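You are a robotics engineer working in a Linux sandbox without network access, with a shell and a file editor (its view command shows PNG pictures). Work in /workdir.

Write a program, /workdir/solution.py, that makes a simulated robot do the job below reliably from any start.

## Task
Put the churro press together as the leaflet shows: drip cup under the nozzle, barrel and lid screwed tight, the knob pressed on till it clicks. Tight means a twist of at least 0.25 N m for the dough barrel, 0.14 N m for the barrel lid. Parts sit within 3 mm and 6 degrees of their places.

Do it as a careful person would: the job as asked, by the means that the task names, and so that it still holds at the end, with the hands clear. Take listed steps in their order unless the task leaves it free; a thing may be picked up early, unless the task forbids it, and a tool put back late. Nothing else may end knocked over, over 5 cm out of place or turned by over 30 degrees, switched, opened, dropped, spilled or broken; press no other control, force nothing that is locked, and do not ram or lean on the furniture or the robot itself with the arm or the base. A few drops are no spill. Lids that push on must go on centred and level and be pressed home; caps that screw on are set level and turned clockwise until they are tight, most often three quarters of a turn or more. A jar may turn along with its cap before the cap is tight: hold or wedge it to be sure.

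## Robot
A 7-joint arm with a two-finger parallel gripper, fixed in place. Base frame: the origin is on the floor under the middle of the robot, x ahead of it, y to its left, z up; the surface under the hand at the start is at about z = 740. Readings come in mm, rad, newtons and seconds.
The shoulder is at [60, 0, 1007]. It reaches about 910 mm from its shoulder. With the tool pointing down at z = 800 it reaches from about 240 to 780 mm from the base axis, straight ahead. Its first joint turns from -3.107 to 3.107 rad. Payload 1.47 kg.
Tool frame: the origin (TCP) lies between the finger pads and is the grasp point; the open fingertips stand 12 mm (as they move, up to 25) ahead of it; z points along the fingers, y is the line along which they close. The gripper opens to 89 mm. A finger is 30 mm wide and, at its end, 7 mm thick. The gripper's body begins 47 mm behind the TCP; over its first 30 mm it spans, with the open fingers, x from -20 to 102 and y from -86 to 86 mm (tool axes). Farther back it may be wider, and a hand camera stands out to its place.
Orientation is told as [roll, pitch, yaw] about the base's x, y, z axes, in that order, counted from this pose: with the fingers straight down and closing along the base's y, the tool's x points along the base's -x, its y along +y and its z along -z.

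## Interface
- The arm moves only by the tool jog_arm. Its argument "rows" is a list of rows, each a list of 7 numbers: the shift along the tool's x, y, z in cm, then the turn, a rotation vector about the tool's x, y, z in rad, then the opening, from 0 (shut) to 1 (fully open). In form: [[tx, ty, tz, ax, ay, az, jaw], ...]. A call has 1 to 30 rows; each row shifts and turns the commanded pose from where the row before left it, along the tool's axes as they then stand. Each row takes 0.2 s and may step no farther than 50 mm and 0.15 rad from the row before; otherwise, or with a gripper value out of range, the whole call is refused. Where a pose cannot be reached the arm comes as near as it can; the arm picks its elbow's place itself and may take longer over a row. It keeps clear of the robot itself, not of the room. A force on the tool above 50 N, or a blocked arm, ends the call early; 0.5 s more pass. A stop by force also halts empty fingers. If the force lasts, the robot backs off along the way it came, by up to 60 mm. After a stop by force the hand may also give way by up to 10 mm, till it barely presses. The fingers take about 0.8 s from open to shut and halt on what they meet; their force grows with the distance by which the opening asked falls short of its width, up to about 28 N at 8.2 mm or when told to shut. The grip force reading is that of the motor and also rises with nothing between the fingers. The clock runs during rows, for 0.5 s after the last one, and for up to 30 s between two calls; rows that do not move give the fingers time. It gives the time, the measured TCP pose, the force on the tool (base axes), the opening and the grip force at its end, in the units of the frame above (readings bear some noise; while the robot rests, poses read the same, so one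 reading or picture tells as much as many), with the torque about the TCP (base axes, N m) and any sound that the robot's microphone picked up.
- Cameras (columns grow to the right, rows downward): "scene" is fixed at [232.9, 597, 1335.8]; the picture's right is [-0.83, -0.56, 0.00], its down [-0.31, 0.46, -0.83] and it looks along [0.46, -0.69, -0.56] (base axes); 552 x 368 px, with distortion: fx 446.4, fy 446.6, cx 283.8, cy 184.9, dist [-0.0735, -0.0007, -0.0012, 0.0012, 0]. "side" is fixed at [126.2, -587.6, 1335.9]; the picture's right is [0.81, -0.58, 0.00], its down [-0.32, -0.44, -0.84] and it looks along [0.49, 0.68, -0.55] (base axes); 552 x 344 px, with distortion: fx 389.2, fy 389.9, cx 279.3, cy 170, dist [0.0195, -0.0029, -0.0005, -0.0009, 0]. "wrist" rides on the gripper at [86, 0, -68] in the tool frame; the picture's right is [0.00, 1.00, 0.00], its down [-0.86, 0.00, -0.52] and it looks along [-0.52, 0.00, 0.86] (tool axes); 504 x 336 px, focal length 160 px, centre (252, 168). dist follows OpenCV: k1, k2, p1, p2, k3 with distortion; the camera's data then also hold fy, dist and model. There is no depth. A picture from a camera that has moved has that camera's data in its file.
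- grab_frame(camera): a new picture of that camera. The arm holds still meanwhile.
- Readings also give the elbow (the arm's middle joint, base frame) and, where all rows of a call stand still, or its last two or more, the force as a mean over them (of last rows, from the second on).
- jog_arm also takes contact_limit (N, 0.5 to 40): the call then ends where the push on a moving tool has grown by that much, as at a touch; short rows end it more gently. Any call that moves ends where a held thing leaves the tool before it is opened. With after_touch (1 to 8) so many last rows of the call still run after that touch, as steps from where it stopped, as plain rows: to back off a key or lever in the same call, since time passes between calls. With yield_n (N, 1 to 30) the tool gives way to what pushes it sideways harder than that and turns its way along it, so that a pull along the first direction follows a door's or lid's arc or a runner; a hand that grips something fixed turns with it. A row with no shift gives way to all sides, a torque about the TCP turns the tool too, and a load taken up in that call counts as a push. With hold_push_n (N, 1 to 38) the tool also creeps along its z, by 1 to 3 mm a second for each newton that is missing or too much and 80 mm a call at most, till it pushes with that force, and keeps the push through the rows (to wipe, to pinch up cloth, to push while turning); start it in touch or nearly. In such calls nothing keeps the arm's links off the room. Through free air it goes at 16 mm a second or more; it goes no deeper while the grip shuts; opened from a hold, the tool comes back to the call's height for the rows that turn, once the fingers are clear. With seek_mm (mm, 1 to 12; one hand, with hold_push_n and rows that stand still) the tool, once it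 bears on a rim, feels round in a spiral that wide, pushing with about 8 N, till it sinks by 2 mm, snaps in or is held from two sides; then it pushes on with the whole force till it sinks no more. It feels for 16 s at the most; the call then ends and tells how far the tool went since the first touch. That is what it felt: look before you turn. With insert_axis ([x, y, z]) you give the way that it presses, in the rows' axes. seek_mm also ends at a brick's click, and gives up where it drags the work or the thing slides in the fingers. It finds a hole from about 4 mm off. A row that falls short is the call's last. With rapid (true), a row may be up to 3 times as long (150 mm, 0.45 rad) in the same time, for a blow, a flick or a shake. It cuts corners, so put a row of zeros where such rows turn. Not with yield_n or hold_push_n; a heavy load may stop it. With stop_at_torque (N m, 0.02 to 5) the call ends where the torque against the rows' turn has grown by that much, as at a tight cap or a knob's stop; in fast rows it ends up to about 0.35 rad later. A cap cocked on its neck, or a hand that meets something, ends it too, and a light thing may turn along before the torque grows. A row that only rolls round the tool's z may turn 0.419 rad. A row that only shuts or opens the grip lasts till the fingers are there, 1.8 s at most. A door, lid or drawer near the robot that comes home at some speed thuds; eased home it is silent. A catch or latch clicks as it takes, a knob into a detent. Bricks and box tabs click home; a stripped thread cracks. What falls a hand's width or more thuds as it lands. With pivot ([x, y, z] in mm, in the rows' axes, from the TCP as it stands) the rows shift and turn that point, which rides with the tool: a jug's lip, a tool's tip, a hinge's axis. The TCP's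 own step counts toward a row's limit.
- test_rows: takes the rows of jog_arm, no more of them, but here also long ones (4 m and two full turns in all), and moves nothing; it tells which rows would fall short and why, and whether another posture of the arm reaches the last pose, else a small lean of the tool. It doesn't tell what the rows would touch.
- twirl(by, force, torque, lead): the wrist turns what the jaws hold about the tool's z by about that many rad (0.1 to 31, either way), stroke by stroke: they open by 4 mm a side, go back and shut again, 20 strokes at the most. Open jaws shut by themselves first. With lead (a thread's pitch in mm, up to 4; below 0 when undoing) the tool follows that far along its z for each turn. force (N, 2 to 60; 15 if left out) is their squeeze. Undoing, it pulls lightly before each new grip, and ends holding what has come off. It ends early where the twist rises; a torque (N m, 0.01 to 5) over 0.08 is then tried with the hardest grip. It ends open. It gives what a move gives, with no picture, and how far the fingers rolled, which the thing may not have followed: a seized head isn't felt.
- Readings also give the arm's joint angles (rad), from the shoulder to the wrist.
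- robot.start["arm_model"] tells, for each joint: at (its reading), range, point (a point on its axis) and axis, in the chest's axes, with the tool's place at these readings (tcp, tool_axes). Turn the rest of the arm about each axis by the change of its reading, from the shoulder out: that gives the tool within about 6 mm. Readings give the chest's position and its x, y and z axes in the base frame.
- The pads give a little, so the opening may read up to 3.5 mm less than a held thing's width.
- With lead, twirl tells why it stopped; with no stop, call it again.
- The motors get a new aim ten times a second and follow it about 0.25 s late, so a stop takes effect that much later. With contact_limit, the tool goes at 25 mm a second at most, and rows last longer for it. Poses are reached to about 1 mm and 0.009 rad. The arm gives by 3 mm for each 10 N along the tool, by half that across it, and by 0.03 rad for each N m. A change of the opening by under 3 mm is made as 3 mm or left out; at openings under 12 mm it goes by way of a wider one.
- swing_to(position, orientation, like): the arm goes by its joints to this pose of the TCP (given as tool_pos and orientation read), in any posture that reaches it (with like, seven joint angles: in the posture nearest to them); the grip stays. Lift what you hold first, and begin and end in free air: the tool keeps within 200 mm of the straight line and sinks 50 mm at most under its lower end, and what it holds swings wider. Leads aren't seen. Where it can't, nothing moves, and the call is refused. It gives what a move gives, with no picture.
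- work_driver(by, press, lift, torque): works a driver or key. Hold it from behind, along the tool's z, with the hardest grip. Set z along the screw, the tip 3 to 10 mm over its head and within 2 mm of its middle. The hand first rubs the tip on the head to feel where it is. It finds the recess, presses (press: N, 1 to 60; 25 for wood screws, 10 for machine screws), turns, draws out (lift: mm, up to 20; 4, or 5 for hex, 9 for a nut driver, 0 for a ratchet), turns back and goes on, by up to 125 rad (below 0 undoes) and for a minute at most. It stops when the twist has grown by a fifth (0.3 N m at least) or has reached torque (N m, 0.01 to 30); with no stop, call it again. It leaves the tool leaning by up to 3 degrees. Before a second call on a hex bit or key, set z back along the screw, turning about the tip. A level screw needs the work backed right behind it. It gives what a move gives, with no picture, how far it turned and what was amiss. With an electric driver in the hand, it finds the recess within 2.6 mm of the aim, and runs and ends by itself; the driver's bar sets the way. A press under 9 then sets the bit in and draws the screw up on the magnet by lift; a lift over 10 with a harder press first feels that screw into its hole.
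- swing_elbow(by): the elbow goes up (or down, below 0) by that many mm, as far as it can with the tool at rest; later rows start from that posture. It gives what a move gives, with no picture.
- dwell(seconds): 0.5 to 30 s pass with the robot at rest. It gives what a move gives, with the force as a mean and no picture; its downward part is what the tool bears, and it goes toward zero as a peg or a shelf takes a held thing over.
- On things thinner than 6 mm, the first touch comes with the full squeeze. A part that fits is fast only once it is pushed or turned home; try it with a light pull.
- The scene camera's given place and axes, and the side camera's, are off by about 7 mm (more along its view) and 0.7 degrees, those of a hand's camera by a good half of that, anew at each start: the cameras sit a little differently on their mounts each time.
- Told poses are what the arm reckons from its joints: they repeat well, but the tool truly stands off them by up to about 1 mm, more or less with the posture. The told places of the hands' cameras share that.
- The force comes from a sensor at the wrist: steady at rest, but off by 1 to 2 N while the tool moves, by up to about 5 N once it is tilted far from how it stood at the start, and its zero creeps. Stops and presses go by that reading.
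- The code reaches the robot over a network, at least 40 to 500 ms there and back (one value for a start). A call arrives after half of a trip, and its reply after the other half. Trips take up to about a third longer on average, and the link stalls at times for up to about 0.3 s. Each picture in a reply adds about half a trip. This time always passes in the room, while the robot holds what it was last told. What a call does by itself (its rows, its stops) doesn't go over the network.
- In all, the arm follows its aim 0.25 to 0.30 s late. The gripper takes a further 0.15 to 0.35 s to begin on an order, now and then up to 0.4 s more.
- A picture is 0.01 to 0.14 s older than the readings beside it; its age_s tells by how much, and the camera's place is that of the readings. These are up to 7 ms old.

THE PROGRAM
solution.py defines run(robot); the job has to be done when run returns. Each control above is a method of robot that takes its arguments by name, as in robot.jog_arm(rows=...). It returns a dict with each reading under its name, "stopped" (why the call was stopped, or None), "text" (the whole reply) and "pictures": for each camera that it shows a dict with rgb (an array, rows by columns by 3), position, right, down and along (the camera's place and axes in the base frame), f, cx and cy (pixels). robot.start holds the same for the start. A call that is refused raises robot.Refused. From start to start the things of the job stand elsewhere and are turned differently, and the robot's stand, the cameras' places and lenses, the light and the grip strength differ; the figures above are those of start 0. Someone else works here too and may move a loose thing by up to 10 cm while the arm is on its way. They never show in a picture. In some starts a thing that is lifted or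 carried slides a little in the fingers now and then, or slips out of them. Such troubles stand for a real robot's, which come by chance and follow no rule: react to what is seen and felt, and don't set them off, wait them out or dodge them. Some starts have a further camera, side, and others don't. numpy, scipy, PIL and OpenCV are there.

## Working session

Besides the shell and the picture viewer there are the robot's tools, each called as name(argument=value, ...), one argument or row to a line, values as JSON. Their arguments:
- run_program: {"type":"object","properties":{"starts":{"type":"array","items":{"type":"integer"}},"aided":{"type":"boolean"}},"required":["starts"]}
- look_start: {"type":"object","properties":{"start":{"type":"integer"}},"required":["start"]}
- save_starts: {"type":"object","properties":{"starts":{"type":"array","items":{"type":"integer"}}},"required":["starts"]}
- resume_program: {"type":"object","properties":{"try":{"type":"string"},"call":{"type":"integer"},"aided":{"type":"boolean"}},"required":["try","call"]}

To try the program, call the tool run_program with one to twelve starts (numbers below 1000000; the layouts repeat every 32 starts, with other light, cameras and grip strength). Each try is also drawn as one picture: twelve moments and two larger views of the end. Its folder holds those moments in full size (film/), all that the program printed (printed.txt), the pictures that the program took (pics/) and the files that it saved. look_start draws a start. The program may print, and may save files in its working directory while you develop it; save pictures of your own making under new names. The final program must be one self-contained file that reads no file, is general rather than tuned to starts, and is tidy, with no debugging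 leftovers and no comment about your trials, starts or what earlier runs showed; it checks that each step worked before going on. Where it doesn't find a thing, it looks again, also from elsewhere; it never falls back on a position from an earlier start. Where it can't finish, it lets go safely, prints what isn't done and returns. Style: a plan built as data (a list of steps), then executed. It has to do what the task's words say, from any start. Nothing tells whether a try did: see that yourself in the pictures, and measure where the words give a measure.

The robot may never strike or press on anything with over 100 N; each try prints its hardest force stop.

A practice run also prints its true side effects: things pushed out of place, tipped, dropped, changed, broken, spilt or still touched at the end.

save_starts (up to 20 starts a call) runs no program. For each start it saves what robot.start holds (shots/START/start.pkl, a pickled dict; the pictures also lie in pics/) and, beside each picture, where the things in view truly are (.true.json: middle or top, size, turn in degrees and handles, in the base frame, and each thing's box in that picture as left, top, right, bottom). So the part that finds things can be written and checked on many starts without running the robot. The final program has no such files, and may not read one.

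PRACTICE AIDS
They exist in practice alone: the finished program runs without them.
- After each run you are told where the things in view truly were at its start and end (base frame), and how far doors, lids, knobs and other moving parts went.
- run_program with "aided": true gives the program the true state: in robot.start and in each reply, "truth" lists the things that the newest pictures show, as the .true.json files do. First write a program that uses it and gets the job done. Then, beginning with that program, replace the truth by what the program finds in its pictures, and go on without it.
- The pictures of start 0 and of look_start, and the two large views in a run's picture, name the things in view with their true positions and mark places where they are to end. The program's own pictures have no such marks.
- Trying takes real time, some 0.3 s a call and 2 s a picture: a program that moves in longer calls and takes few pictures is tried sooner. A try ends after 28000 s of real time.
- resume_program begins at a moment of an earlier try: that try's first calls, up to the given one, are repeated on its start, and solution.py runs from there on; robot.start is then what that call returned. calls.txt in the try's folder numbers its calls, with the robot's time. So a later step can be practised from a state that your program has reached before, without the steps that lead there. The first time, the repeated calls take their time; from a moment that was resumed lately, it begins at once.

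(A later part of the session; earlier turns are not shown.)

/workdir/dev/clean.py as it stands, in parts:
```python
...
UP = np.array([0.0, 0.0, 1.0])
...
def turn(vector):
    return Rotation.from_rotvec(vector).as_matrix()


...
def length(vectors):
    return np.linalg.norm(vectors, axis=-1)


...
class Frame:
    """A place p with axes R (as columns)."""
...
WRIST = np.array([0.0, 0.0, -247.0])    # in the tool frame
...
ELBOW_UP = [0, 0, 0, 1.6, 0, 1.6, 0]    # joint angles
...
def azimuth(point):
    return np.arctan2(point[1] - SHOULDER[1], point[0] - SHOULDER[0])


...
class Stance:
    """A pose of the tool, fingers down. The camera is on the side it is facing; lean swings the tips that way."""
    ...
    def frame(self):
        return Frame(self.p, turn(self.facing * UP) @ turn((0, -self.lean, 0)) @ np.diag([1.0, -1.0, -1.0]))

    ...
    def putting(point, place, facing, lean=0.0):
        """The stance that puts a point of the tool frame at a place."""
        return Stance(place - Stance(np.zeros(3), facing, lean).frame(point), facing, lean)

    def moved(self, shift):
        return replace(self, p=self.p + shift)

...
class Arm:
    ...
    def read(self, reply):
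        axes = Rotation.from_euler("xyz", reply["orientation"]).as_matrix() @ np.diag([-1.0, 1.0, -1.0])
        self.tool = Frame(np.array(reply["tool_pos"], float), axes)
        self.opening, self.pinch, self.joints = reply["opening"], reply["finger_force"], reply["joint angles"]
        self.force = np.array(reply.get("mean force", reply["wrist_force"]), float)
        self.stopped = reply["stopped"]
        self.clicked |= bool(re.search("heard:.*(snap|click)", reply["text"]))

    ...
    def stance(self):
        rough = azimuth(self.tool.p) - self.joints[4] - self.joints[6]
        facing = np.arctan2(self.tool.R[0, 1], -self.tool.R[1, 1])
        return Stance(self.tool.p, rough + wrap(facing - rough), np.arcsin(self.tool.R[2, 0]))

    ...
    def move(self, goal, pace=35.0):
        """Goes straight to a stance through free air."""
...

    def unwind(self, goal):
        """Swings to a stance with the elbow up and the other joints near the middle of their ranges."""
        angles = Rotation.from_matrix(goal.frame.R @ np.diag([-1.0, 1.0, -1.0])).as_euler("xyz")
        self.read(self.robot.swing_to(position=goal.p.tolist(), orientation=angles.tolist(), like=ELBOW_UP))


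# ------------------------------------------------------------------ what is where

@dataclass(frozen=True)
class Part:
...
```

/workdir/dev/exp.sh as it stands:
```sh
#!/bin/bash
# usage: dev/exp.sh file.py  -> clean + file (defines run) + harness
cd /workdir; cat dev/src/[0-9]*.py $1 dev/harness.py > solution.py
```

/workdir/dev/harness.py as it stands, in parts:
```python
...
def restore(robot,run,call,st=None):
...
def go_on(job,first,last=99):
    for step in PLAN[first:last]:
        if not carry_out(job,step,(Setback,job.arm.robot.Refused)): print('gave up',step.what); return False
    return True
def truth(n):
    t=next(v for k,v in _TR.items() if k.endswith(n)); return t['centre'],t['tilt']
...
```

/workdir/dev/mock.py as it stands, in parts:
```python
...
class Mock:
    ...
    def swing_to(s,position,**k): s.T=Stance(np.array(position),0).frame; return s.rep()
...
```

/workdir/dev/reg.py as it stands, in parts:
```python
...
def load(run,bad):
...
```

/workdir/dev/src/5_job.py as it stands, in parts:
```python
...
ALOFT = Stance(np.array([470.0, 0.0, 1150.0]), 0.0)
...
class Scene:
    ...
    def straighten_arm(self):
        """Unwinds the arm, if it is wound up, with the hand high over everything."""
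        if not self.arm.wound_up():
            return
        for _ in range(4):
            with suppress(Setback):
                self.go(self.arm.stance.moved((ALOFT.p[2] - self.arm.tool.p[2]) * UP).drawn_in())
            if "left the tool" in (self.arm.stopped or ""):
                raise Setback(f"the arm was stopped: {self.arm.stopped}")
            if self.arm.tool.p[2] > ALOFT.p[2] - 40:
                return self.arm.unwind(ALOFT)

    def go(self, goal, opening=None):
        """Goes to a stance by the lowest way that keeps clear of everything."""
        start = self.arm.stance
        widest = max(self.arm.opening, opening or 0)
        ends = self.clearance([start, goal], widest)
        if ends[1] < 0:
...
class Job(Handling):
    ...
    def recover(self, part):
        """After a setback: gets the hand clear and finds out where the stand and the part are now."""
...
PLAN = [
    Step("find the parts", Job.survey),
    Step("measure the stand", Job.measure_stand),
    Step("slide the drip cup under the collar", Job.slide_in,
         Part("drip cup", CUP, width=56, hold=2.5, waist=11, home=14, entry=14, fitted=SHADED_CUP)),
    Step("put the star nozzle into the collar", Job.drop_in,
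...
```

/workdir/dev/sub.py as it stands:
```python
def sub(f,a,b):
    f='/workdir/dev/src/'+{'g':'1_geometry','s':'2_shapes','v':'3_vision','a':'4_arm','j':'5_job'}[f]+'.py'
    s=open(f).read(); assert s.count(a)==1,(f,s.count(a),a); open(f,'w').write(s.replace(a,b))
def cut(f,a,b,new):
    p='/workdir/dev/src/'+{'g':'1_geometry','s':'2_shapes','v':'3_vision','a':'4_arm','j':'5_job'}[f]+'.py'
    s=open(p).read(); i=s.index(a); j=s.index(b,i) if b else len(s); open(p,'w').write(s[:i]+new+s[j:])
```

run_program(
  starts=[600,601,602,603,604,605],
  aided=true,
)

```text
start 600: the program ran to its end; ended at 704 s after 368 calls; force stops 0; side effects: churro lid is still touched; picture: runs/085_start600/film.png
truly, at the start (base frame, mm): press stand middle [638.0, -53.0, 787.0], turned -91.0 degrees; drip cup middle [570.0, -225.0, 753.0], turned -90.0 degrees; star nozzle middle [588.0, 260.0, 753.0], turned -91.0 degrees; sealing ring middle [586.0, 173.0, 755.0], turned -91.0 degrees; plunger middle [706.0, 168.0, 827.0], turned -91.0 degrees; cross handle middle [660.0, -270.0, 753.0], turned -90.0 degrees; dough barrel middle [708.0, 252.0, 799.0], turned -91.0 degrees; barrel lid middle [570.0, -312.0, 753.0], turned -90.0 degrees; top knob middle [727.0, -270.0, 756.0], turned -90.0 degrees; grey spares tray middle [645.0, -270.0, 746.0], turned -90.0 degrees
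truly, at the end (base frame, mm): press stand middle [638.0, -53.0, 787.0], turned -91.0 degrees; drip cup middle [655.0, -53.0, 763.0], turned 6.0 degrees; star nozzle middle [655.0, -53.0, 809.0], turned -130.0 degrees; sealing ring middle [655.0, -53.0, 821.0], turned -30.0 degrees; plunger middle [656.0, -53.0, 907.0], turned -109.0 degrees; cross handle middle [660.0, -270.0, 753.0], turned -90.0 degrees; dough barrel middle [655.0, -53.0, 879.0], turned -129.0 degrees; barrel lid middle [535.0, -1.0, 1133.0], turned -169.0 degrees; top knob middle [727.0, -270.0, 756.0], turned -90.0 degrees
star nozzle fell to [ 74. -63.  23.] tilt 180 @ 63   -> True 91 calls
sealing ring fell to [83.  2. 17.] tilt 180 @ 172 While trying to lay the sealing ring on the nozzle: the arm was stopped: stopped in row 4: the held thing left the tool; the commanded pose is now the measured one
  -> True 72 calls
While trying to put the plunger into the barrel: the plunger slid in the fingers
barrel lid fell to [123. -48.   9.] tilt 180 @ 321 While trying to screw the barrel lid tight: it found no way there; nothing moved
While trying to screw the barrel lid tight: it found no way there; nothing moved
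While trying to screw the barrel lid tight: it found no way there; nothing moved
While trying to screw the barrel lid tight: it found no way there; nothing moved
gave up screw the barrel lid tight
  -> False 43 calls
calls 364 pics 109 cpu 123

start 601: the program ran to its end; ended at 355 s after 192 calls; force stops 0; side effects: none; picture: runs/085_start601/film.png
truly, at the start (base frame, mm): press stand middle [679.0, -13.0, 787.0], turned 22.0 degrees; drip cup middle [570.0, -225.0, 753.0], turned -90.0 degrees; star nozzle middle [585.0, 255.0, 753.0], turned -90.0 degrees; sealing ring middle [585.0, 168.0, 755.0], turned -90.0 degrees; plunger middle [705.0, 165.0, 827.0], turned -90.0 degrees; cross handle middle [660.0, -270.0, 753.0], turned -90.0 degrees; dough barrel middle [705.0, 250.0, 799.0], turned -90.0 degrees; barrel lid middle [570.0, -312.0, 753.0], turned -90.0 degrees; top knob middle [727.0, -270.0, 756.0], turned -90.0 degrees
truly, at the end (base frame, mm): press stand middle [679.0, -13.0, 787.0], turned 22.0 degrees; drip cup middle [674.0, 7.0, 763.0], turned 15.0 degrees; star nozzle middle [672.0, 3.0, 809.0], turned -55.0 degrees; sealing ring middle [641.0, -45.0, 761.0], turned 172.0 degrees; plunger middle [705.0, 165.0, 827.0], turned -90.0 degrees; cross handle middle [660.0, -270.0, 753.0], turned -90.0 degrees; dough barrel middle [705.0, 250.0, 799.0], turned -90.0 degrees; barrel lid middle [570.0, -312.0, 753.0], turned -90.0 degrees; top knob middle [727.0, -270.0, 756.0], turned -90.0 degrees; grey spares tray middle [645.0, -270.0, 746.0], turned -90.0 degrees; churro press leaflet middle [905.0, 0.0, 873.0], turned -92.0 degrees; grey parts tray middle [645.0, 210.0, 746.0], turned -90.0 degrees
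star nozzle fell to [62. -2. 23.] tilt 0 @ 67   -> True 50 calls
sealing ring fell to [ 33. -48.  21.] tilt 10 @ 133 While trying to lay the sealing ring on the nozzle: there is no room to take the sealing ring
While trying to lay the sealing ring on the nozzle: there is no room to take the sealing ring
While trying to lay the sealing ring on the nozzle: there is no room to take the sealing ring
While trying to lay the sealing ring on the nozzle: there is no room to take the sealing ring
gave up lay the sealing ring on the nozzle
  -> False 59 calls
calls 192 pics 55 cpu 73

start 602: the program ran to its end; ended at 351 s after 189 calls; force stops 0; side effects: none; picture: runs/085_start602/film.png
truly, at the start (base frame, mm): press stand middle [675.0, 102.0, 787.0], turned 17.0 degrees; drip cup middle [570.0, -125.0, 753.0], turned -90.0 degrees; star nozzle middle [572.0, 352.0, 753.0], turned -88.0 degrees; sealing ring middle [575.0, 265.0, 755.0], turned -88.0 degrees; plunger middle [695.0, 266.0, 827.0], turned -88.0 degrees; cross handle middle [660.0, -170.0, 753.0], turned -90.0 degrees; dough barrel middle [692.0, 351.0, 799.0], turned -88.0 degrees; barrel lid middle [570.0, -212.0, 753.0], turned -90.0 degrees; top knob middle [727.0, -170.0, 756.0], turned -90.0 degrees; grey spares tray middle [645.0, -170.0, 746.0], turned -90.0 degrees
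truly, at the end (base frame, mm): press stand middle [675.0, 102.0, 787.0], turned 17.0 degrees; drip cup middle [670.0, 119.0, 763.0], turned 27.0 degrees; star nozzle middle [670.0, 119.0, 809.0], turned -82.0 degrees; sealing ring middle [634.0, 74.0, 761.0], turned -175.0 degrees; plunger middle [695.0, 266.0, 827.0], turned -88.0 degrees; cross handle middle [660.0, -170.0, 753.0], turned -90.0 degrees; dough barrel middle [692.0, 351.0, 799.0], turned -88.0 degrees; barrel lid middle [570.0, -212.0, 753.0], turned -90.0 degrees; top knob middle [727.0, -170.0, 756.0], turned -90.0 degrees; grey spares tray middle [645.0, -170.0, 746.0], turned -90.0 degrees; churro press leaflet middle [908.0, 55.0, 873.0], turned -90.0 degrees; grey parts tray middle [634.0, 309.0, 746.0], turned -88.0 degrees
star nozzle fell to [73. 10. 23.] tilt 0 @ 63   -> True 48 calls
sealing ring fell to [ 33. -47.  21.] tilt 10 @ 130 While trying to lay the sealing ring on the nozzle: there is no room to take the sealing ring
While trying to lay the sealing ring on the nozzle: there is no room to take the sealing ring
While trying to lay the sealing ring on the nozzle: there is no room to take the sealing ring
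While trying to lay the sealing ring on the nozzle: there is no room to take the sealing ring
gave up lay the sealing ring on the nozzle
  -> False 59 calls
calls 189 pics 55 cpu 64

start 603: the program ran to its end; ended at 583 s after 270 calls; force stops 1, the hardest at 50 N; side effects: none; picture: runs/085_start603/film.png
truly, at the start (base frame, mm): press stand middle [665.0, -35.0, 787.0], turned -95.0 degrees; drip cup middle [570.0, -225.0, 753.0], turned -90.0 degrees; star nozzle middle [585.0, 255.0, 753.0], turned -90.0 degrees; sealing ring middle [585.0, 168.0, 755.0], turned -90.0 degrees; plunger middle [705.0, 165.0, 827.0], turned -90.0 degrees; cross handle middle [660.0, -270.0, 753.0], turned -90.0 degrees; dough barrel middle [705.0, 250.0, 799.0], turned -90.0 degrees; barrel lid middle [570.0, -312.0, 753.0], turned -90.0 degrees; top knob middle [727.0, -270.0, 756.0], turned -90.0 degrees; grey spares tray middle [645.0, -270.0, 746.0], turned -90.0 degrees; grey parts tray middle [645.0, 210.0, 746.0], turned -90.0 degrees
truly, at the end (base frame, mm): press stand middle [665.0, -35.0, 787.0], turned -95.0 degrees; drip cup middle [683.0, -38.0, 763.0], turned -130.0 degrees; star nozzle middle [682.0, -37.0, 809.0], turned 31.0 degrees; sealing ring middle [652.0, 20.0, 761.0], turned -167.0 degrees; plunger middle [705.0, 165.0, 827.0], turned -90.0 degrees; cross handle middle [660.0, -270.0, 753.0], turned -90.0 degrees; dough barrel middle [705.0, 250.0, 799.0], turned -90.0 degrees; barrel lid middle [570.0, -312.0, 753.0], turned -90.0 degrees; top knob middle [727.0, -270.0, 756.0], turned -90.0 degrees; grey parts tray middle [645.0, 210.0, 746.0], turned -90.0 degrees; churro press leaflet middle [898.0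, -79.0, 873.0], turned -91.0 degrees; grey spares tray middle [645.0, -270.0, 746.0], turned -90.0 degrees
star nozzle fell to [73. 99. 16.] tilt 161 @ 67 While trying to put the star nozzle into the collar: there is no room for the hand
While trying to put the star nozzle into the collar: the fingers did not close on the star nozzle
  -> True 127 calls
sealing ring fell to [ 34. -55.  21.] tilt 10 @ 211 While trying to lay the sealing ring on the nozzle: there is no room to take the sealing ring
While trying to lay the sealing ring on the nozzle: there is no room to take the sealing ring
While trying to lay the sealing ring on the nozzle: there is no room to take the sealing ring
While trying to lay the sealing ring on the nozzle: there is no room to take the sealing ring
gave up lay the sealing ring on the nozzle
  -> False 59 calls
calls 270 pics 79 cpu 116

start 604: the program ran to its end; ended at 800 s after 375 calls; force stops 0; side effects: churro lid is still touched; picture: runs/085_start604/film.png
truly, at the start (base frame, mm): press stand middle [636.0, 70.0, 787.0], turned -90.0 degrees; drip cup middle [571.0, -131.0, 753.0], turned -91.0 degrees; star nozzle middle [594.0, 359.0, 753.0], turned -93.0 degrees; sealing ring middle [589.0, 273.0, 755.0], turned -93.0 degrees; plunger middle [708.0, 262.0, 827.0], turned -93.0 degrees; cross handle middle [660.0, -178.0, 753.0], turned -91.0 degrees; dough barrel middle [713.0, 347.0, 799.0], turned -93.0 degrees; barrel lid middle [569.0, -218.0, 753.0], turned -91.0 degrees; top knob middle [727.0, -179.0, 756.0], turned -91.0 degrees; grey parts tray middle [651.0, 311.0, 746.0], turned -93.0 degrees; grey spares tray middle [645.0, -177.0, 746.0], turned -91.0 degrees
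truly, at the end (base frame, mm): press stand middle [636.0, 70.0, 787.0], turned -90.0 degrees; drip cup middle [653.0, 68.0, 763.0], turned -84.0 degrees; star nozzle middle [653.0, 70.0, 809.0], turned -70.0 degrees; sealing ring middle [654.0, 69.0, 821.0], turned -138.0 degrees; plunger middle [654.0, 69.0, 907.0], turned -108.0 degrees; cross handle middle [660.0, -178.0, 753.0], turned -91.0 degrees; dough barrel middle [653.0, 70.0, 879.0], turned -77.0 degrees; barrel lid middle [433.0, 288.0, 1139.0], turned -52.0 degrees; top knob middle [727.0, -179.0, 756.0], turned -91.0 degrees
star nozzle fell to [ 72. 120.   9.] tilt 0 @ 65   -> True 42 calls
sealing ring fell to [77. -5. 17.] tilt 180 @ 123   -> True 45 calls
barrel lid fell to [135. -95.   9.] tilt 180 @ 238 While trying to screw the barrel lid tight: it found no way there; nothing moved
While trying to screw the barrel lid tight: it found no way there; nothing moved
While trying to screw the barrel lid tight: it found no way there; nothing moved
While trying to screw the barrel lid tight: it found no way there; nothing moved
gave up screw the barrel lid tight
  -> False 133 calls
calls 371 pics 107 cpu 127

start 605: the program ran to its end; ended at 1138 s after 533 calls; force stops 0; side effects: none; picture: runs/085_start605/film.png
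truly, at the start (base frame, mm): press stand middle [700.0, -103.0, 787.0], turned -74.0 degrees; drip cup middle [570.0, -275.0, 753.0], turned -90.0 degrees; star nozzle middle [582.0, 204.0, 753.0], turned -87.0 degrees; sealing ring middle [586.0, 117.0, 755.0], turned -87.0 degrees; plunger middle [706.0, 120.0, 827.0], turned -87.0 degrees; cross handle middle [660.0, -320.0, 753.0], turned -90.0 degrees; dough barrel middle [702.0, 205.0, 799.0], turned -87.0 degrees; barrel lid middle [570.0, -362.0, 753.0], turned -90.0 degrees; top knob middle [727.0, -320.0, 756.0], turned -90.0 degrees
truly, at the end (base frame, mm): press stand middle [688.0, -100.0, 787.0], turned -73.0 degrees; drip cup middle [705.0, -95.0, 763.0], turned -110.0 degrees; star nozzle middle [705.0, -94.0, 809.0], turned 172.0 degrees; sealing ring middle [704.0, -96.0, 821.0], turned 168.0 degrees; plunger middle [705.0, -95.0, 907.0], turned -108.0 degrees; cross handle middle [705.0, -95.0, 973.0], turned -82.0 degrees; dough barrel middle [704.0, -95.0, 879.0], turned -136.0 degrees; barrel lid middle [704.0, -95.0, 933.0], turned -60.0 degrees; top knob middle [705.0, -95.0, 994.0], turned -8.0 degrees; churro press leaflet middle [905.0, -149.0, 873.0], turned -90.0 degrees; grey spares tray middle [645.0, -321.0, 746.0], turned -90.0 degrees; grey parts tray middle [644.0, 162.0, 746.0], turned -87.0 degrees
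setup star nozzle the arm was stopped: stopped in row 5: the held thing left the tool; the commanded pose is now the measured one
star nozzle fell to [  59. -333.   13.] tilt 0 @ 77   -> True 34 calls
setup sealing ring the arm was stopped: stopped in row 4: the held thing left the tool; the commanded pose is now the measured one
sealing ring fell to [  51. -239.   15.] tilt 0 @ 125   -> True 38 calls
setup barrel lid the fingers did not close on the barrel lid
barrel lid fell to [160. 145.  13.] tilt 0 @ 227   -> True 55 calls
cross handle fell to [ 206. -156.    9.] tilt 180 @ 299 While trying to put the cross handle on the rod: the arm was stopped: stopped in row 6: the held thing left the tool; the commanded pose is now the measured one
  -> True 132 calls
top knob fell to [ 196. -242.   12.] tilt 78 @ 450   -> True 83 calls
calls 533 pics 150 cpu 135
```

```bash
cd /workdir; grep -v "^#.*PIC" runs/085_start600/log.txt | cut -c1-170 | tail -48 | head -34; echo; grep -v "^#.*PIC" runs/085_start604/log.txt | cut -c1-170 | tail -36 | head -24; python - <<'EOF'
import pickle
for r in ('085_start600','085_start604'):
    s=pickle.load(open(f'/workdir/runs/{r}/shots.pkl','rb'))
    for x in s[-9:]: print(r,x['call'],x['state']['joint angles'],x['state']['tool_pos'],x['state']['elbow'])
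EOF
grep -c "" runs/085_start600/calls.txt; tail -12 runs/085_start600/calls.txt | cut -c1-220
```

```text
     confirm barrel lid FAILED 0.14/0.31 [655.7 -53.1 923.5] y-91.3 tilt0.0 d[0. 0. 0.] err[121.7 -51.1 184. ] true[534.0, -2.0, 749.0] y-169 tilt180
#327 jog_11  t628.2 [640.0, -84.5, 1032.2] [-0.002, -0.003, -2.03] F[-0.1, -0.3, 0.2] o88.8 g0.0  
     confirm press ok 0.47/0.43 [656.  -53.8 740.2] y178.7 tilt0.0 d[ 0.4 -0.7  0.2] err[-0.  -0.4  0.2] true[638.0, -53.0, 787.0] y-91 tilt0
     confirm barrel lid FAILED 0.14/0.23 0.15/0.26 0.11/0.27 0.15/0.28 0.17/0.27 0.14/0.28 [655.7 -53.1 923.5] y-91.3 tilt0.0 d[0. 0. 0.] err[121.7 -51.1 184. ] true[534.
#329 jog_22  t634.6 [645.7, -19.5, 1031.8] [-0.005, -0.004, 1.848] F[-0.2, -0.3, -0.1] o88.8 g0.1  
     confirm press ok 0.40/0.32 [656.1 -51.7 738.7] y177.7 tilt0.0 d[ 0.5  1.4 -1.3] err[ 0.1  2.  -1.3] true[638.0, -53.0, 787.0] y-91 tilt0
     confirm barrel lid FAILED 0.17/0.27 0.12/0.29 0.16/0.28 0.17/0.27 0.15/0.27 0.13/0.26 [655.7 -53.1 923.5] y-91.3 tilt0.0 d[0. 0. 0.] err[121.7 -51.1 184. ] true[534.
== present barrel lid
== pick barrel lid
== find 
#331 jog_13  t639.6 [569.8, -191.1, 1032.6] [0.004, 0.344, -3.138] F[-0.4, -0.4, -0.3] o88.8 g0.0  
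#332 jog_3  t640.9 [569.5, -189.9, 984.1] [-0.001, 0.333, -3.14] F[-0.5, -0.5, 0.2] o88.8 g0.0  
#334 jog_3  t642.3 [569.8, -190.0, 1030.4] [0.002, 0.332, -3.14] F[-0.6, -0.6, -0.4] o88.8 g0.1  
#335 jog_6  t644.1 [569.8, 0.2, 1031.6] [-0.005, 0.339, 3.138] F[-0.4, -0.6, -0.2] o88.8 g0.0  
#336 jog_3  t645.4 [570.5, -0.3, 984.3] [0.001, 0.345, 3.14] F[-0.5, -0.4, -0.3] o88.8 g0.1  
#338 jog_3  t646.9 [570.0, -0.2, 1029.9] [0.001, 0.345, 3.14] F[-0.5, -0.4, -0.4] o88.8 g0.0  
#339 jog_6  t648.7 [570.2, 190.0, 1030.6] [-0.005, 0.34, -3.138] F[-0.6, -0.6, -0.2] o88.8 g0.1  
#340 jog_3  t650.0 [569.8, 189.6, 984.5] [-0.002, 0.335, 3.136] F[-0.6, -0.4, -0.2] o88.8 g0.2  
     search barrel lid FAILED 0.31/0.67 0.09/0.47 0.16/0.21 0.14/0.48
     search barrel lid ok 0.36/0.64 0.10/0.47 0.17/0.20 0.14/0.49 0.47/0.70 0.10/0.48 [534.3  -2.5 758.1] y177.7 tilt177.4  err[-0.1 -0.7 -0.4] true[534.0, -2.0, 749.0] y
== examine barrel lid
#342 jog_3  t658.5 [569.4, 190.0, 1030.5] [-0.002, 0.335, 3.136] F[-0.5, -0.3, -0.3] o88.8 g0.2  
#343 jog_13  t661.7 [527.6, 21.3, 1030.5] [-0.004, 0.002, 1.84] F[-0.2, -0.2, -0.1] o88.8 g0.1  
#344 jog_6  t663.5 [527.0, 20.7, 844.1] [0.004, 0.0, 1.831] F[-0.2, -0.4, 0.1] o88.8 g0.0  
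#346 jog_12  t666.8 [509.1, -3.0, 844.3] [0.002, 0.0, 3.138] F[-0.1, -0.3, -0.1] o88.8 g0.0  
#348 jog_12  t670.0 [527.3, -27.1, 844.0] [0.002, 0.0, -1.843] F[-0.3, -0.1, 0.1] o88.8 g0.1  
     study barrel lid ok 0.63/0.64 [534.8  -2.5 758.6] y20.3 tilt179.1 d[0.5 0.1 0.6] err[ 0.6 -0.5  0.1] true[534.0, -2.0, 749.0] y-169 tilt180
== turn_up barrel lid
== take barrel lid
#350 jog_14  t686.0 [519.3, -2.4, 796.5] [0.005, 0.796, -3.117] F[-0.9, -0.6, -0.4] o72.0 g0.0  
     confirm barrel lid ok 0.81/0.21 [534.9  -2.6 760.3] y20.3 tilt179.1 d[ 0.1 -0.2  1.7] err[ 0.7 -0.6  1.8] true[534.0, -2.0, 749.0] y-169 tilt180
#352 jog_2  t687.2 [519.7, -3.1, 796.2] [-0.002, 0.803, -3.109] F[-0.8, -0.4, -0.5] o72.0 g0.1  
#353 jog_9 {'contact_limit': 5.0} t689.7 [519.7, -3.6, 763.9] [-0.002, 0.801, -3.108] F[-0.8, -0.6, -0.4] o72.0 g0.0  
#354 jog_1  t691.7 [519.6, -3.6, 765.9] [-0.002, 0.798, -3.11] F[-1.36, -1.36, 2.91] o57.1 g27.5  

#342 jog_2  t738.1 [414.5, 287.3, 842.8] [0.0, 1.092, -2.461] F[-0.2, 1.1, -0.9] o57.6 g27.6  
     confirm barrel lid ok 0.45/0.59 0.45/0.58 0.42/0.60 0.26/0.69 0.29/0.75 0.21/0.80 [421.2 291.9 832.8] y131.3 tilt88.3 d[-0.  -0.1  0.4] err[ 1.4 -0.  -1.9] true[427.
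#344 jog_12 {'contact_limit': 8.0} t742.1 [413.6, 287.4, 784.6] [0.0, 1.092, -2.461] F[-0.1, 1.0, -0.7] o57.6 g27.5  
#345 jog_9 {'contact_limit': 3.0} t744.9 [413.6, 287.8, 776.9] [0.002, 1.092, -2.461] F[0.2, 0.8, 0.4] o57.6 g27.9 stopped in row 9: the force on the tool changed by as m
== let_go 
#346 jog_1  t746.3 [413.6, 287.8, 776.9] [0.002, 1.092, -2.461] F[0.04, 0.98, 0.24] o73.9 g0.1  
#347 jog_8  t748.9 [414.4, 287.3, 856.3] [0.002, 1.092, -2.461] F[-0.3, 1.1, 0.0] o73.9 g0.0  
== examine barrel lid
#348 jog_8  t751.8 [415.4, 287.0, 1149.9] [-0.002, 1.089, -2.463] F[-0.1, 1.1, 0.1] o73.9 g0.0  
#349 swin0 {'position': [470.0, 0.0, 1150.0], 'orientation': [0.0, 0.0, 3.141592653589793], 'like': [0, 0, 0, 1.6, 0, 1.6, 0]} t754.4 [469.8, -0.0, 1149.6] [0.003, -0.002
#350 jog_9  t757.1 [406.5, 313.6, 1151.1] [-0.002, 0.0, 2.527] F[0.1, 0.9, -0.1] o73.9 g0.1  
#351 jog_7  t759.5 [407.2, 312.9, 881.7] [-0.002, -0.002, 2.529] F[0.1, 1.0, 0.1] o89.0 g0.1  
#353 jog_12  t763.1 [408.4, 282.9, 881.6] [0.0, 0.004, -2.466] F[0.1, 1.2, 0.0] o89.0 g0.1  
#355 jog_12  t766.9 [437.4, 276.2, 881.7] [-0.004, -0.001, -1.157] F[0.1, 1.0, -0.2] o89.0 g0.1  
     study barrel lid ok 0.37/0.55 [440.4 295.6 770.8] y-140.8 tilt87.8 d[20.   2.9  3.8] err[-2.1  1.7  2.2] true[435.0, 288.0, 769.0] y-51 tilt90
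== turn_up barrel lid
== take barrel lid
#357 jog_15  t777.1 [422.8, 281.6, 836.3] [-0.007, 0.881, -2.471] F[0.0, 1.1, 0.0] o72.0 g0.0  
     confirm barrel lid ok 0.38/0.49 [441.6 292.8 769.1] y-140.8 tilt87.8 d[ 1.3 -2.9 -1.7] err[-0.8 -1.2  0.4] true[435.0, 288.0, 769.0] y-51 tilt90
#359 jog_2  t778.9 [423.5, 279.1, 836.3] [-0.007, 0.88, -2.469] F[0.0, 1.2, -0.1] o72.0 g0.0  
#360 jog_14 {'contact_limit': 5.0} t782.6 [423.4, 278.3, 780.5] [-0.007, 0.882, -2.47] F[0.1, 1.1, 0.0] o72.0 g0.1  
#361 jog_1  t784.8 [423.1, 278.3, 780.4] [-0.007, 0.88, -2.47] F[0.06, 1.16, 0.18] o57.9 g27.8  
#362 jog_4  t786.5 [422.4, 278.5, 805.0] [0.007, 0.878, -2.459] F[0.2, 1.1, -0.7] o57.9 g27.7  
     confirm barrel lid ok 0.57/0.62 0.57/0.63 0.57/0.63 0.55/0.63 0.50/0.63 0.05/0.29 [441.8 293.4 793.4] y-55.0 tilt90.0 d[ 1.   0.5 -0.1] err[ 0.3 -0.6  0.4] true[434.
085_start600 341 [0.185, 0.028, 0.211, 2.061, -0.195, 0.752, 0.522] [569.8, 189.6, 984.5] [117.0, 22.0, 1298.0]
085_start600 345 [0.009, 0.169, 0.037, 2.217, -0.009, 0.759, 1.361] [527.0, 20.7, 844.1] [161.1, 2.9, 1286.8]
085_start600 347 [-0.112, 0.113, 0.106, 2.292, -0.021, 0.737, 0.014] [509.1, -3.0, 844.3] [145.0, -4.0, 1292.0]
085_start600 349 [-0.232, 0.171, 0.176, 2.218, -0.044, 0.754, -1.325] [527.3, -27.1, 844.0] [160.0, -14.0, 1287.0]
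085_start600 351 [0.127, 0.178, -0.124, 2.464, 3.061, 0.297, -3.061] [519.3, -2.4, 796.5] [162.9, 6.9, 1285.8]
085_start600 356 [0.576, 0.232, -0.543, 2.473, 2.925, 0.34, -2.847] [519.6, -3.0, 788.5] [168.0, 38.1, 1281.9]
085_start600 359 [1.183, -0.382, -0.81, 1.831, 2.51, -0.852, -2.634] [520.0, -1.8, 1150.1] [66.9, -84.1, 1292.1]
085_start600 361 [1.182, -0.382, -0.81, 1.833, 2.51, -0.852, -2.635] [519.9, -1.6, 1150.0] [66.9, -84.1, 1292.1]
085_start600 363 [1.185, -0.387, -0.813, 1.831, 2.515, -0.85, -2.635] [520.1, -1.7, 1151.1] [66.0, -86.1, 1292.0]
085_start604 343 [-0.08, 0.688, 0.794, 2.812, 0.141, -1.297, -0.497] [414.5, 287.3, 842.8] [277.1, 19.9, 1209.8]
085_start604 352 [0.262, 0.112, 0.48, 2.183, -0.065, 0.859, 1.395] [407.2, 312.9, 881.7] [130.0, 43.9, 1293.0]
085_start604 354 [0.178, 0.047, 0.508, 2.255, -0.031, 0.841, 0.031] [408.4, 282.9, 881.6] [114.1, 35.9, 1297.9]
085_start604 356 [0.108, 0.119, 0.534, 2.176, -0.082, 0.869, -1.292] [437.4, 276.2, 881.7] [135.8, 35.1, 1293.0]
085_start604 358 [-0.3, 0.52, 1.054, 2.805, 0.368, -0.908, -0.574] [422.8, 281.6, 836.3] [234.1, -5.9, 1248.0]
085_start604 363 [-0.209, 0.674, 0.932, 2.773, 0.323, -1.023, -0.637] [422.4, 278.5, 805.0] [272.1, -2.0, 1216.0]
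085_start604 366 [-1.229, 0.524, 2.403, 1.997, 2.197, -0.853, -2.325] [421.5, 278.5, 1149.3] [131.1, -93.9, 1280.1]
085_start604 368 [-1.227, 0.524, 2.403, 1.993, 2.199, -0.855, -2.327] [421.6, 278.4, 1150.2] [131.1, -93.9, 1280.1]
085_start604 370 [-1.227, 0.524, 2.403, 1.993, 2.199, -0.855, -2.327] [421.6, 278.4, 1150.2] [131.1, -93.9, 1280.1]
364
353 689.7 s jog_arm
354 691.7 s jog_arm
355 693.1 s jog_arm
356 693.2 s grab_frame
357 695.2 s jog_arm
358 698.6 s jog_arm
359 698.8 s grab_frame
360 700.1 s jog_arm
361 700.3 s grab_frame
362 701.7 s jog_arm
363 701.9 s grab_frame
364 703.4 s jog_arm
```

```bash
cd /workdir && cat > dev/e15.py <<'EOF'
import json
def run(robot):
    c=json.load(open('/workdir/dev/e15.json')); j=restore(robot,c['run'],c['call']); a=j.arm
    print(a.joints,a.tool.p,a.stance)
    for g in c['goals']:
        try: a.unwind(Stance(np.array(g[:3],float),0.0,g[3])); print('ok',g,a.joints,a.tool.p,a.stopped); break
        except robot.Refused as e: print('refused',g,e)
EOF
echo '{"run":"085_start600","call":358,"goals":[[470,0,1150,0],[470,0,1150,0.4],[520,0,1150,0.8],[560,0,1150,1.1],[600,0,1150,1.4]]}' > dev/e15.json; dev/exp.sh dev/e15.py; grep -n "^#36[3-7]" runs/085_start604/log.txt | cut -c1-150
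```

```text
552:#363 PIC 103
555:#364 jog_4  t789.3 [422.9, 277.8, 832.7] [-0.007, 0.88, -2.471] F[0.0, 1.2, -0.8] o57.9 g27.5  
556:#365 jog_12  t792.6 [421.5, 278.5, 1149.3] [0.005, 0.883, -2.466] F[-0.1, 1.2, -0.7] o57.9 g27.1  
558:#366 PIC 104
560:#367 jog_2  t794.9 [421.6, 278.4, 1150.2] [0.005, 0.883, -2.466] F[0.0, 1.1, -0.7] o57.9 g27.9  
```

resume_program(
  try="085_start600",
  call=358,
  aided=true,
)

```text
start 600: the program ran to its end; ended at 699 s after 6 calls; force stops 0; side effects: churro lid is still touched; picture: runs/086_start600/film.png
truly, at the start (base frame, mm): press stand middle [638.0, -53.0, 787.0], turned -91.0 degrees; drip cup middle [570.0, -225.0, 753.0], turned -90.0 degrees; star nozzle middle [588.0, 260.0, 753.0], turned -91.0 degrees; sealing ring middle [586.0, 173.0, 755.0], turned -91.0 degrees; plunger middle [706.0, 168.0, 827.0], turned -91.0 degrees; cross handle middle [660.0, -270.0, 753.0], turned -90.0 degrees; dough barrel middle [708.0, 252.0, 799.0], turned -91.0 degrees; barrel lid middle [570.0, -312.0, 753.0], turned -90.0 degrees; top knob middle [727.0, -270.0, 756.0], turned -90.0 degrees; grey spares tray middle [645.0, -270.0, 746.0], turned -90.0 degrees
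truly, at the end (base frame, mm): press stand middle [638.0, -53.0, 787.0], turned -91.0 degrees; drip cup middle [655.0, -53.0, 763.0], turned 6.0 degrees; star nozzle middle [655.0, -53.0, 809.0], turned -130.0 degrees; sealing ring middle [655.0, -53.0, 821.0], turned -30.0 degrees; plunger middle [656.0, -53.0, 907.0], turned -109.0 degrees; cross handle middle [660.0, -270.0, 753.0], turned -90.0 degrees; dough barrel middle [655.0, -53.0, 879.0], turned -129.0 degrees; barrel lid middle [535.0, -1.0, 1134.0], turned -169.0 degrees; top knob middle [727.0, -270.0, 756.0], turned -90.0 degrees
[1.183, -0.382, -0.81, 1.831, 2.51, -0.852, -2.634] [ 520.    -1.5 1150.3] Stance(p=array([ 520. ,   -1.5, 1150.3]), facing=np.float64(0.03301632530515297), lean=np.float64(0.7969999999999999))
refused [470, 0, 1150, 0] it found no way there; nothing moved
refused [470, 0, 1150, 0.4] it found no way there; nothing moved
refused [520, 0, 1150, 0.8] it found no way there; nothing moved
refused [560, 0, 1150, 1.1] it found no way there; nothing moved
refused [600, 0, 1150, 1.4] it found no way there; nothing moved
calls 1 pics 1 cpu 0
```

```bash
cd /workdir && cat > dev/fk.py <<'EOF'
import pickle; exec(open('/workdir/dev/clean.py').read())
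from scipy.optimize import least_squares
np.set_printoptions(precision=2,suppress=True,linewidth=160)
st=pickle.load(open('/workdir/runs/085_start600/start.pkl','rb')); M=st['arm_model']
if __name__=='__main__': print(M if not isinstance(M,dict) else {k:(v if k!='joints' else v[:2]) for k,v in M.items()})
EOF
python dev/fk.py; grep -l "swin0" runs/*/log.txt | wc -l; grep -h "found no way" runs/*/printed.txt | sort | uniq -c; grep -l "found no way" runs/*/printed.txt; grep -c "swin0" runs/*/log.txt | awk -F: '$2>1' | wc -l
```

```text
{'at': [-0.62727, 0.0267, -0.06109, 1.8511, 0.00192, 1.26309, 2.45306], 'range': [[-3.05433, 3.05433], [-2.02458, 2.05949], [-3.05433, 3.05433], [-0.05236, 3.15905], [-3.05433, 3.05433], [-1.65806, 3.10669], [-3.05433, 3.05433]], 'point': [[60.0, 0.0, 0.0], [60.0, 0.0, 0.0], [66.3, -4.6, 292.9], [106.9, -37.9, 291.5], [377.1, -260.2, 261.9], [377.1, -260.2, 261.9], [435.8, -308.5, 164.9]], 'axis': [[0.0, 0.0, 1.0], [0.5869, 0.8097, 0.0], [0.0216, -0.0157, 0.9996], [0.6352, 0.7724, -0.0016], [0.7359, -0.6059, -0.3022], [0.6356, 0.772, 0.0001], [0.0006, -0.0003, -1.0]], 'slides': [False, False, False, False, False, False, False], 'tcp': [435.9, -308.6, 15.1], 'tool_axes': [[-1.0, 0.0003, -0.0006], [0.0003, 1.0, -0.0003], [0.0006, -0.0003, -1.0]]}
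149
      6 While trying to screw the barrel lid tight: it found no way there; nothing moved
      1 barrel lid fell to [123. -48.   9.] tilt 180 @ 321 While trying to screw the barrel lid tight: it found no way there; nothing moved
      1 barrel lid fell to [135. -95.   9.] tilt 180 @ 238 While trying to screw the barrel lid tight: it found no way there; nothing moved
      1 refused [470, 0, 1150, 0.4] it found no way there; nothing moved
      1 refused [470, 0, 1150, 0] it found no way there; nothing moved
      1 refused [520, 0, 1150, 0.8] it found no way there; nothing moved
      1 refused [560, 0, 1150, 1.1] it found no way there; nothing moved
      1 refused [600, 0, 1150, 1.4] it found no way there; nothing moved
runs/085_start600/printed.txt
runs/085_start604/printed.txt
runs/086_start600/printed.txt
13
```

```bash
cd /workdir && cat >> dev/fk.py <<'EOF'
LO,HI=np.array(M['range']).T
def fk(q):
    F=Frame(np.zeros(3),np.eye(3))
    for a,p,ax,x in zip(M['at'],M['point'],M['axis'],q):
        R=turn(np.array(ax)/length(np.array(ax))*(x-a)); p=np.array(p); F=F@Frame(p-R@p,R)
    T=F@Frame(np.array(M['tcp']),np.array(M['tool_axes']).T); return Frame(T.p+1007*UP,T.R)
def ik(fr,like):
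    like=np.array(like,float)
    r=lambda q:np.r_[(fk(q).p-fr.p),300*Rotation.from_matrix(fk(q).R.T@fr.R).as_rotvec(),.5*(q-like)]
    return least_squares(r,np.clip(like,LO+.01,HI-.01),bounds=(LO,HI)).x
def judge(q0,q1):
    q0=np.array(q0); P=np.array([fk(q0+s*(q1-q0)).p for s in np.linspace(0,1,31)]); a,b=P[0],P[-1]
    t=np.clip((P-a)@(b-a)/max((b-a)@(b-a),1e-9),0,1); return round(length(P-a-t[:,None]*(b-a)).max()),round(min(a[2],b[2])-P[:,2].min())
if __name__=='__main__':
  for q0 in ([1.183,-0.382,-0.81,1.831,2.51,-0.852,-2.634],[-1.229,0.524,2.403,1.997,2.197,-0.853,-2.325],[0.576,0.232,-0.543,2.473,2.925,0.34,-2.847]):
    print(fk(q0).p)
    for g in [[470,0,1150,0],[520,0,1150,.8],[600,0,1150,1.4],[470,0,1050,0],[470,0,1050,.8],[560,0,1050,1.3],[400,0,1250,0],[600,0,1250,1.4],[600,0,1350,1.5]]:
        q1=ik(Stance(np.array(g[:3],float),0,g[3]).frame,ELBOW_UP); print('  ',g,q1,judge(q0,q1))
EOF
python dev/fk.py | tail -30
```

```text
[ 520.13   -1.3  1150.52]
   [470, 0, 1150, 0] [-0.   -0.19 -0.    1.72  0.    1.61 -0.  ] (293, 0)
   [520, 0, 1150, 0.8] [-0.   -0.6  -0.    2.42  0.    0.52 -0.  ] (191, 0)
   [600, 0, 1150, 1.4] [-0.   -0.22 -0.    2.58 -0.   -0.61  0.  ] (172, 0)
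   [470, 0, 1050, 0] [-0.   -0.23 -0.    2.05  0.    1.33 -0.  ] (223, 0)
   [470, 0, 1050, 0.8] [-0.   -0.74 -0.    2.8   0.    0.29 -0.  ] (133, 0)
   [560, 0, 1050, 1.3] [-0.   -0.15 -0.    2.79 -0.   -0.79  0.  ] (157, 0)
   [400, 0, 1250, 0] [-0.   -0.27 -0.    1.48 -0.    1.93 -0.  ] (318, 0)
   [600, 0, 1250, 1.4] [ 0.   -0.37 -0.    2.4  -0.   -0.29 -0.  ] (142, 0)
   [600, 0, 1350, 1.5] [ 0.   -0.39 -0.    2.2   0.   -0.17 -0.  ] (133, 0)
[ 421.82  278.2  1149.19]
   [470, 0, 1150, 0] [-0.   -0.19 -0.    1.72  0.    1.61 -0.  ] (208, 25)
   [520, 0, 1150, 0.8] [-0.   -0.6  -0.    2.42  0.    0.52 -0.  ] (180, 83)
   [600, 0, 1150, 1.4] [-0.   -0.22 -0.    2.58 -0.   -0.61  0.  ] (126, 98)
   [470, 0, 1050, 0] [-0.   -0.23 -0.    2.05  0.    1.33 -0.  ] (201, 12)
   [470, 0, 1050, 0.8] [-0.   -0.74 -0.    2.8   0.    0.29 -0.  ] (167, 34)
   [560, 0, 1050, 1.3] [-0.   -0.15 -0.    2.79 -0.   -0.79  0.  ] (99, 31)
   [400, 0, 1250, 0] [-0.   -0.27 -0.    1.48 -0.    1.93 -0.  ] (222, 0)
   [600, 0, 1250, 1.4] [ 0.   -0.37 -0.    2.4  -0.   -0.29 -0.  ] (158, 73)
   [600, 0, 1350, 1.5] [ 0.   -0.39 -0.    2.2   0.   -0.17 -0.  ] (174, 50)
[520.08  -3.01 789.12]
   [470, 0, 1150, 0] [-0.   -0.19 -0.    1.72  0.    1.61 -0.  ] (214, 0)
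   [520, 0, 1150, 0.8] [-0.   -0.6  -0.    2.42  0.    0.52 -0.  ] (65, 0)
   [600, 0, 1150, 1.4] [-0.   -0.22 -0.    2.58 -0.   -0.61  0.  ] (113, 0)
   [470, 0, 1050, 0] [-0.   -0.23 -0.    2.05  0.    1.33 -0.  ] (174, 0)
   [470, 0, 1050, 0.8] [-0.   -0.74 -0.    2.8   0.    0.29 -0.  ] (25, 0)
   [560, 0, 1050, 1.3] [-0.   -0.15 -0.    2.79 -0.   -0.79  0.  ] (140, 11)
   [400, 0, 1250, 0] [-0.   -0.27 -0.    1.48 -0.    1.93 -0.  ] (266, 0)
   [600, 0, 1250, 1.4] [ 0.   -0.37 -0.    2.4  -0.   -0.29 -0.  ] (79, 0)
   [600, 0, 1350, 1.5] [ 0.   -0.39 -0.    2.2   0.   -0.17 -0.  ] (84, 0)
```

```bash
cd /workdir && echo '{"run":"085_start600","call":358,"goals":[[470,0,1050,0],[470,0,1080,0.8],[470,0,1050,0.8],[560,0,1050,1.3]]}' > dev/e15.json
```

```text
(no output)
```

resume_program(
  try="085_start600",
  call=358,
  aided=true,
)

```text
start 600: the program ran to its end; ended at 699 s after 5 calls; force stops 0; side effects: churro lid is still touched; picture: runs/087_start600/film.png
truly, at the start (base frame, mm): press stand middle [638.0, -53.0, 787.0], turned -91.0 degrees; drip cup middle [570.0, -225.0, 753.0], turned -90.0 degrees; star nozzle middle [588.0, 260.0, 753.0], turned -91.0 degrees; sealing ring middle [586.0, 173.0, 755.0], turned -91.0 degrees; plunger middle [706.0, 168.0, 827.0], turned -91.0 degrees; cross handle middle [660.0, -270.0, 753.0], turned -90.0 degrees; dough barrel middle [708.0, 252.0, 799.0], turned -91.0 degrees; barrel lid middle [570.0, -312.0, 753.0], turned -90.0 degrees; top knob middle [727.0, -270.0, 756.0], turned -90.0 degrees; grey spares tray middle [645.0, -270.0, 746.0], turned -90.0 degrees
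truly, at the end (base frame, mm): press stand middle [638.0, -53.0, 787.0], turned -91.0 degrees; drip cup middle [655.0, -53.0, 763.0], turned 6.0 degrees; plunger middle [656.0, -53.0, 907.0], turned -109.0 degrees; cross handle middle [660.0, -270.0, 753.0], turned -90.0 degrees; dough barrel middle [655.0, -53.0, 879.0], turned -129.0 degrees; barrel lid middle [535.0, -1.0, 1134.0], turned -169.0 degrees; top knob middle [727.0, -270.0, 756.0], turned -90.0 degrees
[1.183, -0.382, -0.81, 1.831, 2.51, -0.852, -2.634] [ 520.    -1.5 1150.3] Stance(p=array([ 520. ,   -1.5, 1150.3]), facing=np.float64(0.03301632530515297), lean=np.float64(0.7969999999999999))
refused [470, 0, 1050, 0] it found no way there; nothing moved
refused [470, 0, 1080, 0.8] it found no way there; nothing moved
refused [470, 0, 1050, 0.8] it found no way there; nothing moved
refused [560, 0, 1050, 1.3] it found no way there; nothing moved
calls 1 pics 1 cpu 0
```

```bash
cd /workdir && grep -h -B1 "swin0" runs/*/log.txt | grep -v "^--" | sed -E 's/\{.*\}//' | awk '/swin0/{ if ($0 ~ /g(1[0-9]|2[0-9]|[2-9])\./) {print prev; print $0; print ""} } {prev=$0}' | cut -c1-150 | head -40
cat > dev/e15.py <<'EOF'
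import json
def run(robot):
    c=json.load(open('/workdir/dev/e15.json')); j=restore(robot,c['run'],c['call']); a=j.arm
    def sw(goal,like):
        ang=Rotation.from_matrix(goal.R@np.diag([-1.,1,-1])).as_euler('xyz').tolist()
        try: a.read(robot.swing_to(position=goal.p.tolist(),orientation=ang,**({} if like is None else {'like':list(map(float,like))}))); print('ok',a.joints,a.tool.p,a.stopped); return True
        except robot.Refused as e: print('refused',np.round(like,2) if like is not None else None,e)
    print(a.joints)
    sw(a.stance.moved(10*UP).frame,a.joints)
    q=a.joints; ax=np.array([np.sin(q[6]),np.cos(q[6]),0])
    for sx,sy in ((1,1),(1,-1),(-1,1),(-1,-1)):
        pass
    # straighten the wrist by rows about the wrist point
    fore=(a.tool(WRIST)-np.array(robot.dwell(seconds=.5)['elbow'])); fore/=length(fore)
    print('fore',fore,'tool z',a.tool.R[:,2])
    g=Stance.putting(WRIST,a.tool(WRIST),a.stance.facing,1.5); a.move(g); print(a.joints,a.tool.p)
    for goal in (a.stance.frame,Stance(np.array([600,0,1250.]),0,1.3).frame,ALOFT.frame):
        sw(goal,ELBOW_UP)
EOF
dev/exp.sh dev/e15.py
```

```text
!!!! SETBACK the arm was stopped: stopped in row 12: the held thing left the tool; the commanded pose is now the measured one
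#62 swin0  t435.9 [469.6, -0.7, 1149.6] [0.0, 0.002, -3.138] F[0.1, 0.1, 0.5] o0.0 g22.6  ['hardest press of base, trunk or arm so far: 33 N', 'stops 
```

resume_program(
  try="085_start600",
  call=358,
  aided=true,
)

```text
start 600: the program ran to its end; ended at 712 s after 7 calls; force stops 0; side effects: churro lid is still touched; picture: runs/088_start600/film.png
truly, at the start (base frame, mm): press stand middle [638.0, -53.0, 787.0], turned -91.0 degrees; drip cup middle [570.0, -225.0, 753.0], turned -90.0 degrees; star nozzle middle [588.0, 260.0, 753.0], turned -91.0 degrees; sealing ring middle [586.0, 173.0, 755.0], turned -91.0 degrees; plunger middle [706.0, 168.0, 827.0], turned -91.0 degrees; cross handle middle [660.0, -270.0, 753.0], turned -90.0 degrees; dough barrel middle [708.0, 252.0, 799.0], turned -91.0 degrees; barrel lid middle [570.0, -312.0, 753.0], turned -90.0 degrees; top knob middle [727.0, -270.0, 756.0], turned -90.0 degrees; grey spares tray middle [645.0, -270.0, 746.0], turned -90.0 degrees
truly, at the end (base frame, mm): press stand middle [638.0, -53.0, 787.0], turned -91.0 degrees; drip cup middle [655.0, -53.0, 763.0], turned 6.0 degrees; plunger middle [656.0, -53.0, 907.0], turned -109.0 degrees; cross handle middle [660.0, -270.0, 753.0], turned -90.0 degrees; dough barrel middle [655.0, -53.0, 879.0], turned -129.0 degrees; barrel lid middle [468.0, 0.0, 1127.0], turned -165.0 degrees; top knob middle [727.0, -270.0, 756.0], turned -90.0 degrees
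[1.183, -0.382, -0.81, 1.831, 2.51, -0.852, -2.634]
ok [1.236, -0.391, -0.838, 1.796, 2.492, -0.89, -2.628] [ 520.    -1.7 1160.3] None
fore [0.9 0.3 0.1] tool z [ 0.7  0.  -0.7]
[-0.154, -0.384, 0.274, 1.986, 2.035, -0.066, -1.93] [ 590.2    1.7 1315.5]
ok [-0.497, -0.459, 0.522, 2.054, 1.868, 0.073, -1.649] [ 590.3    1.6 1315. ] None
ok [0.651, -0.471, -0.665, 2.18, -1.405, 0.115, 1.141] [ 600.7   -0.1 1249.7] None
ok [0.012, -0.192, -0.012, 1.721, -0.002, 1.614, 0.003] [ 469.9   -0.5 1149.4] None
calls 7 pics 1 cpu 0
```

```bash
cd /workdir && cat > /tmp/ed.py <<'EOF'
exec(open('/workdir/dev/sub.py').read())
cut('a','    def unwind(self, goal):',None,'''    def unwind(self, goal):
        """Swings to a stance with the elbow up and the other joints near mid-range; False if there is no way there."""
        angles = Rotation.from_matrix(goal.frame.R @ np.diag([-1.0, 1.0, -1.0])).as_euler("xyz")
        try:
            self.read(self.robot.swing_to(position=goal.p.tolist(), orientation=angles.tolist(), like=ELBOW_UP))
        except self.robot.Refused:
            return False
        return True
''')
sub('j','''            if self.arm.tool.p[2] > ALOFT.p[2] - 40:
                return self.arm.unwind(ALOFT)
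''','''            if self.arm.tool.p[2] > ALOFT.p[2] - 40:
                if self.arm.unwind(ALOFT):
                    return
                # A flipped wrist can be swung back only while the hand points along the forearm.
                self.arm.move(Stance.putting(WRIST, self.arm.tool(WRIST), azimuth(self.arm.tool.p), 1.45))
                if self.arm.unwind(ALOFT):
                    return
''')
EOF
python /tmp/ed.py; cat > dev/e15.py <<'EOF'
import json
def run(robot):
    c=json.load(open('/workdir/dev/e15.json')); j=restore(robot,c['run'],c['call']); a=j.arm
    print(a.joints); j.straighten_arm(); print(a.joints,a.tool.p,robot.n)
    if c.get('step'):
        P=PLAN[c['step']].part; j.doubted.add(j.things[P.name]); j.recover(P); print(go_on(j,c['step'],c['step']+1),truth(P.name))
EOF
echo '{"run":"085_start600","call":358,"step":7}' > dev/e15.json; dev/exp.sh dev/e15.py
```

```text
(no output)
```

resume_program(
  try="085_start600",
  call=358,
  aided=true,
)

```text
start 600: the program ran to its end; ended at 1167 s after 205 calls; force stops 0; side effects: none; picture: runs/089_start600/film.png
truly, at the start (base frame, mm): press stand middle [638.0, -53.0, 787.0], turned -91.0 degrees; drip cup middle [570.0, -225.0, 753.0], turned -90.0 degrees; star nozzle middle [588.0, 260.0, 753.0], turned -91.0 degrees; sealing ring middle [586.0, 173.0, 755.0], turned -91.0 degrees; plunger middle [706.0, 168.0, 827.0], turned -91.0 degrees; cross handle middle [660.0, -270.0, 753.0], turned -90.0 degrees; dough barrel middle [708.0, 252.0, 799.0], turned -91.0 degrees; barrel lid middle [570.0, -312.0, 753.0], turned -90.0 degrees; top knob middle [727.0, -270.0, 756.0], turned -90.0 degrees; grey spares tray middle [645.0, -270.0, 746.0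], turned -90.0 degrees
truly, at the end (base frame, mm): press stand middle [638.0, -53.0, 787.0], turned -91.0 degrees; drip cup middle [655.0, -53.0, 763.0], turned 6.0 degrees; plunger middle [656.0, -53.0, 907.0], turned -109.0 degrees; cross handle middle [660.0, -270.0, 753.0], turned -90.0 degrees; dough barrel middle [655.0, -53.0, 879.0], turned -138.0 degrees; barrel lid middle [655.0, -53.0, 933.0], turned -75.0 degrees; top knob middle [727.0, -270.0, 756.0], turned -90.0 degrees; churro press leaflet middle [900.0, -53.0, 873.0], turned -92.0 degrees; grey spares tray middle [645.0, -270.0, 746.0], turned -90.0 degrees; grey parts tray middle [647.0, 214.0, 746.0], turned -91.0 degrees
[1.183, -0.382, -0.81, 1.831, 2.51, -0.852, -2.634]
[-0.014, -0.195, 0.012, 1.724, 0.0, 1.611, 0.002] [ 469.8   -0.7 1149.8] 5
While trying to screw the barrel lid tight: the arm was stopped: stopped in row 24: the held thing left the tool; the commanded pose is now the measured one
True ([655.0, -53.0, 933.0], 0)
calls 203 pics 58 cpu 84
```

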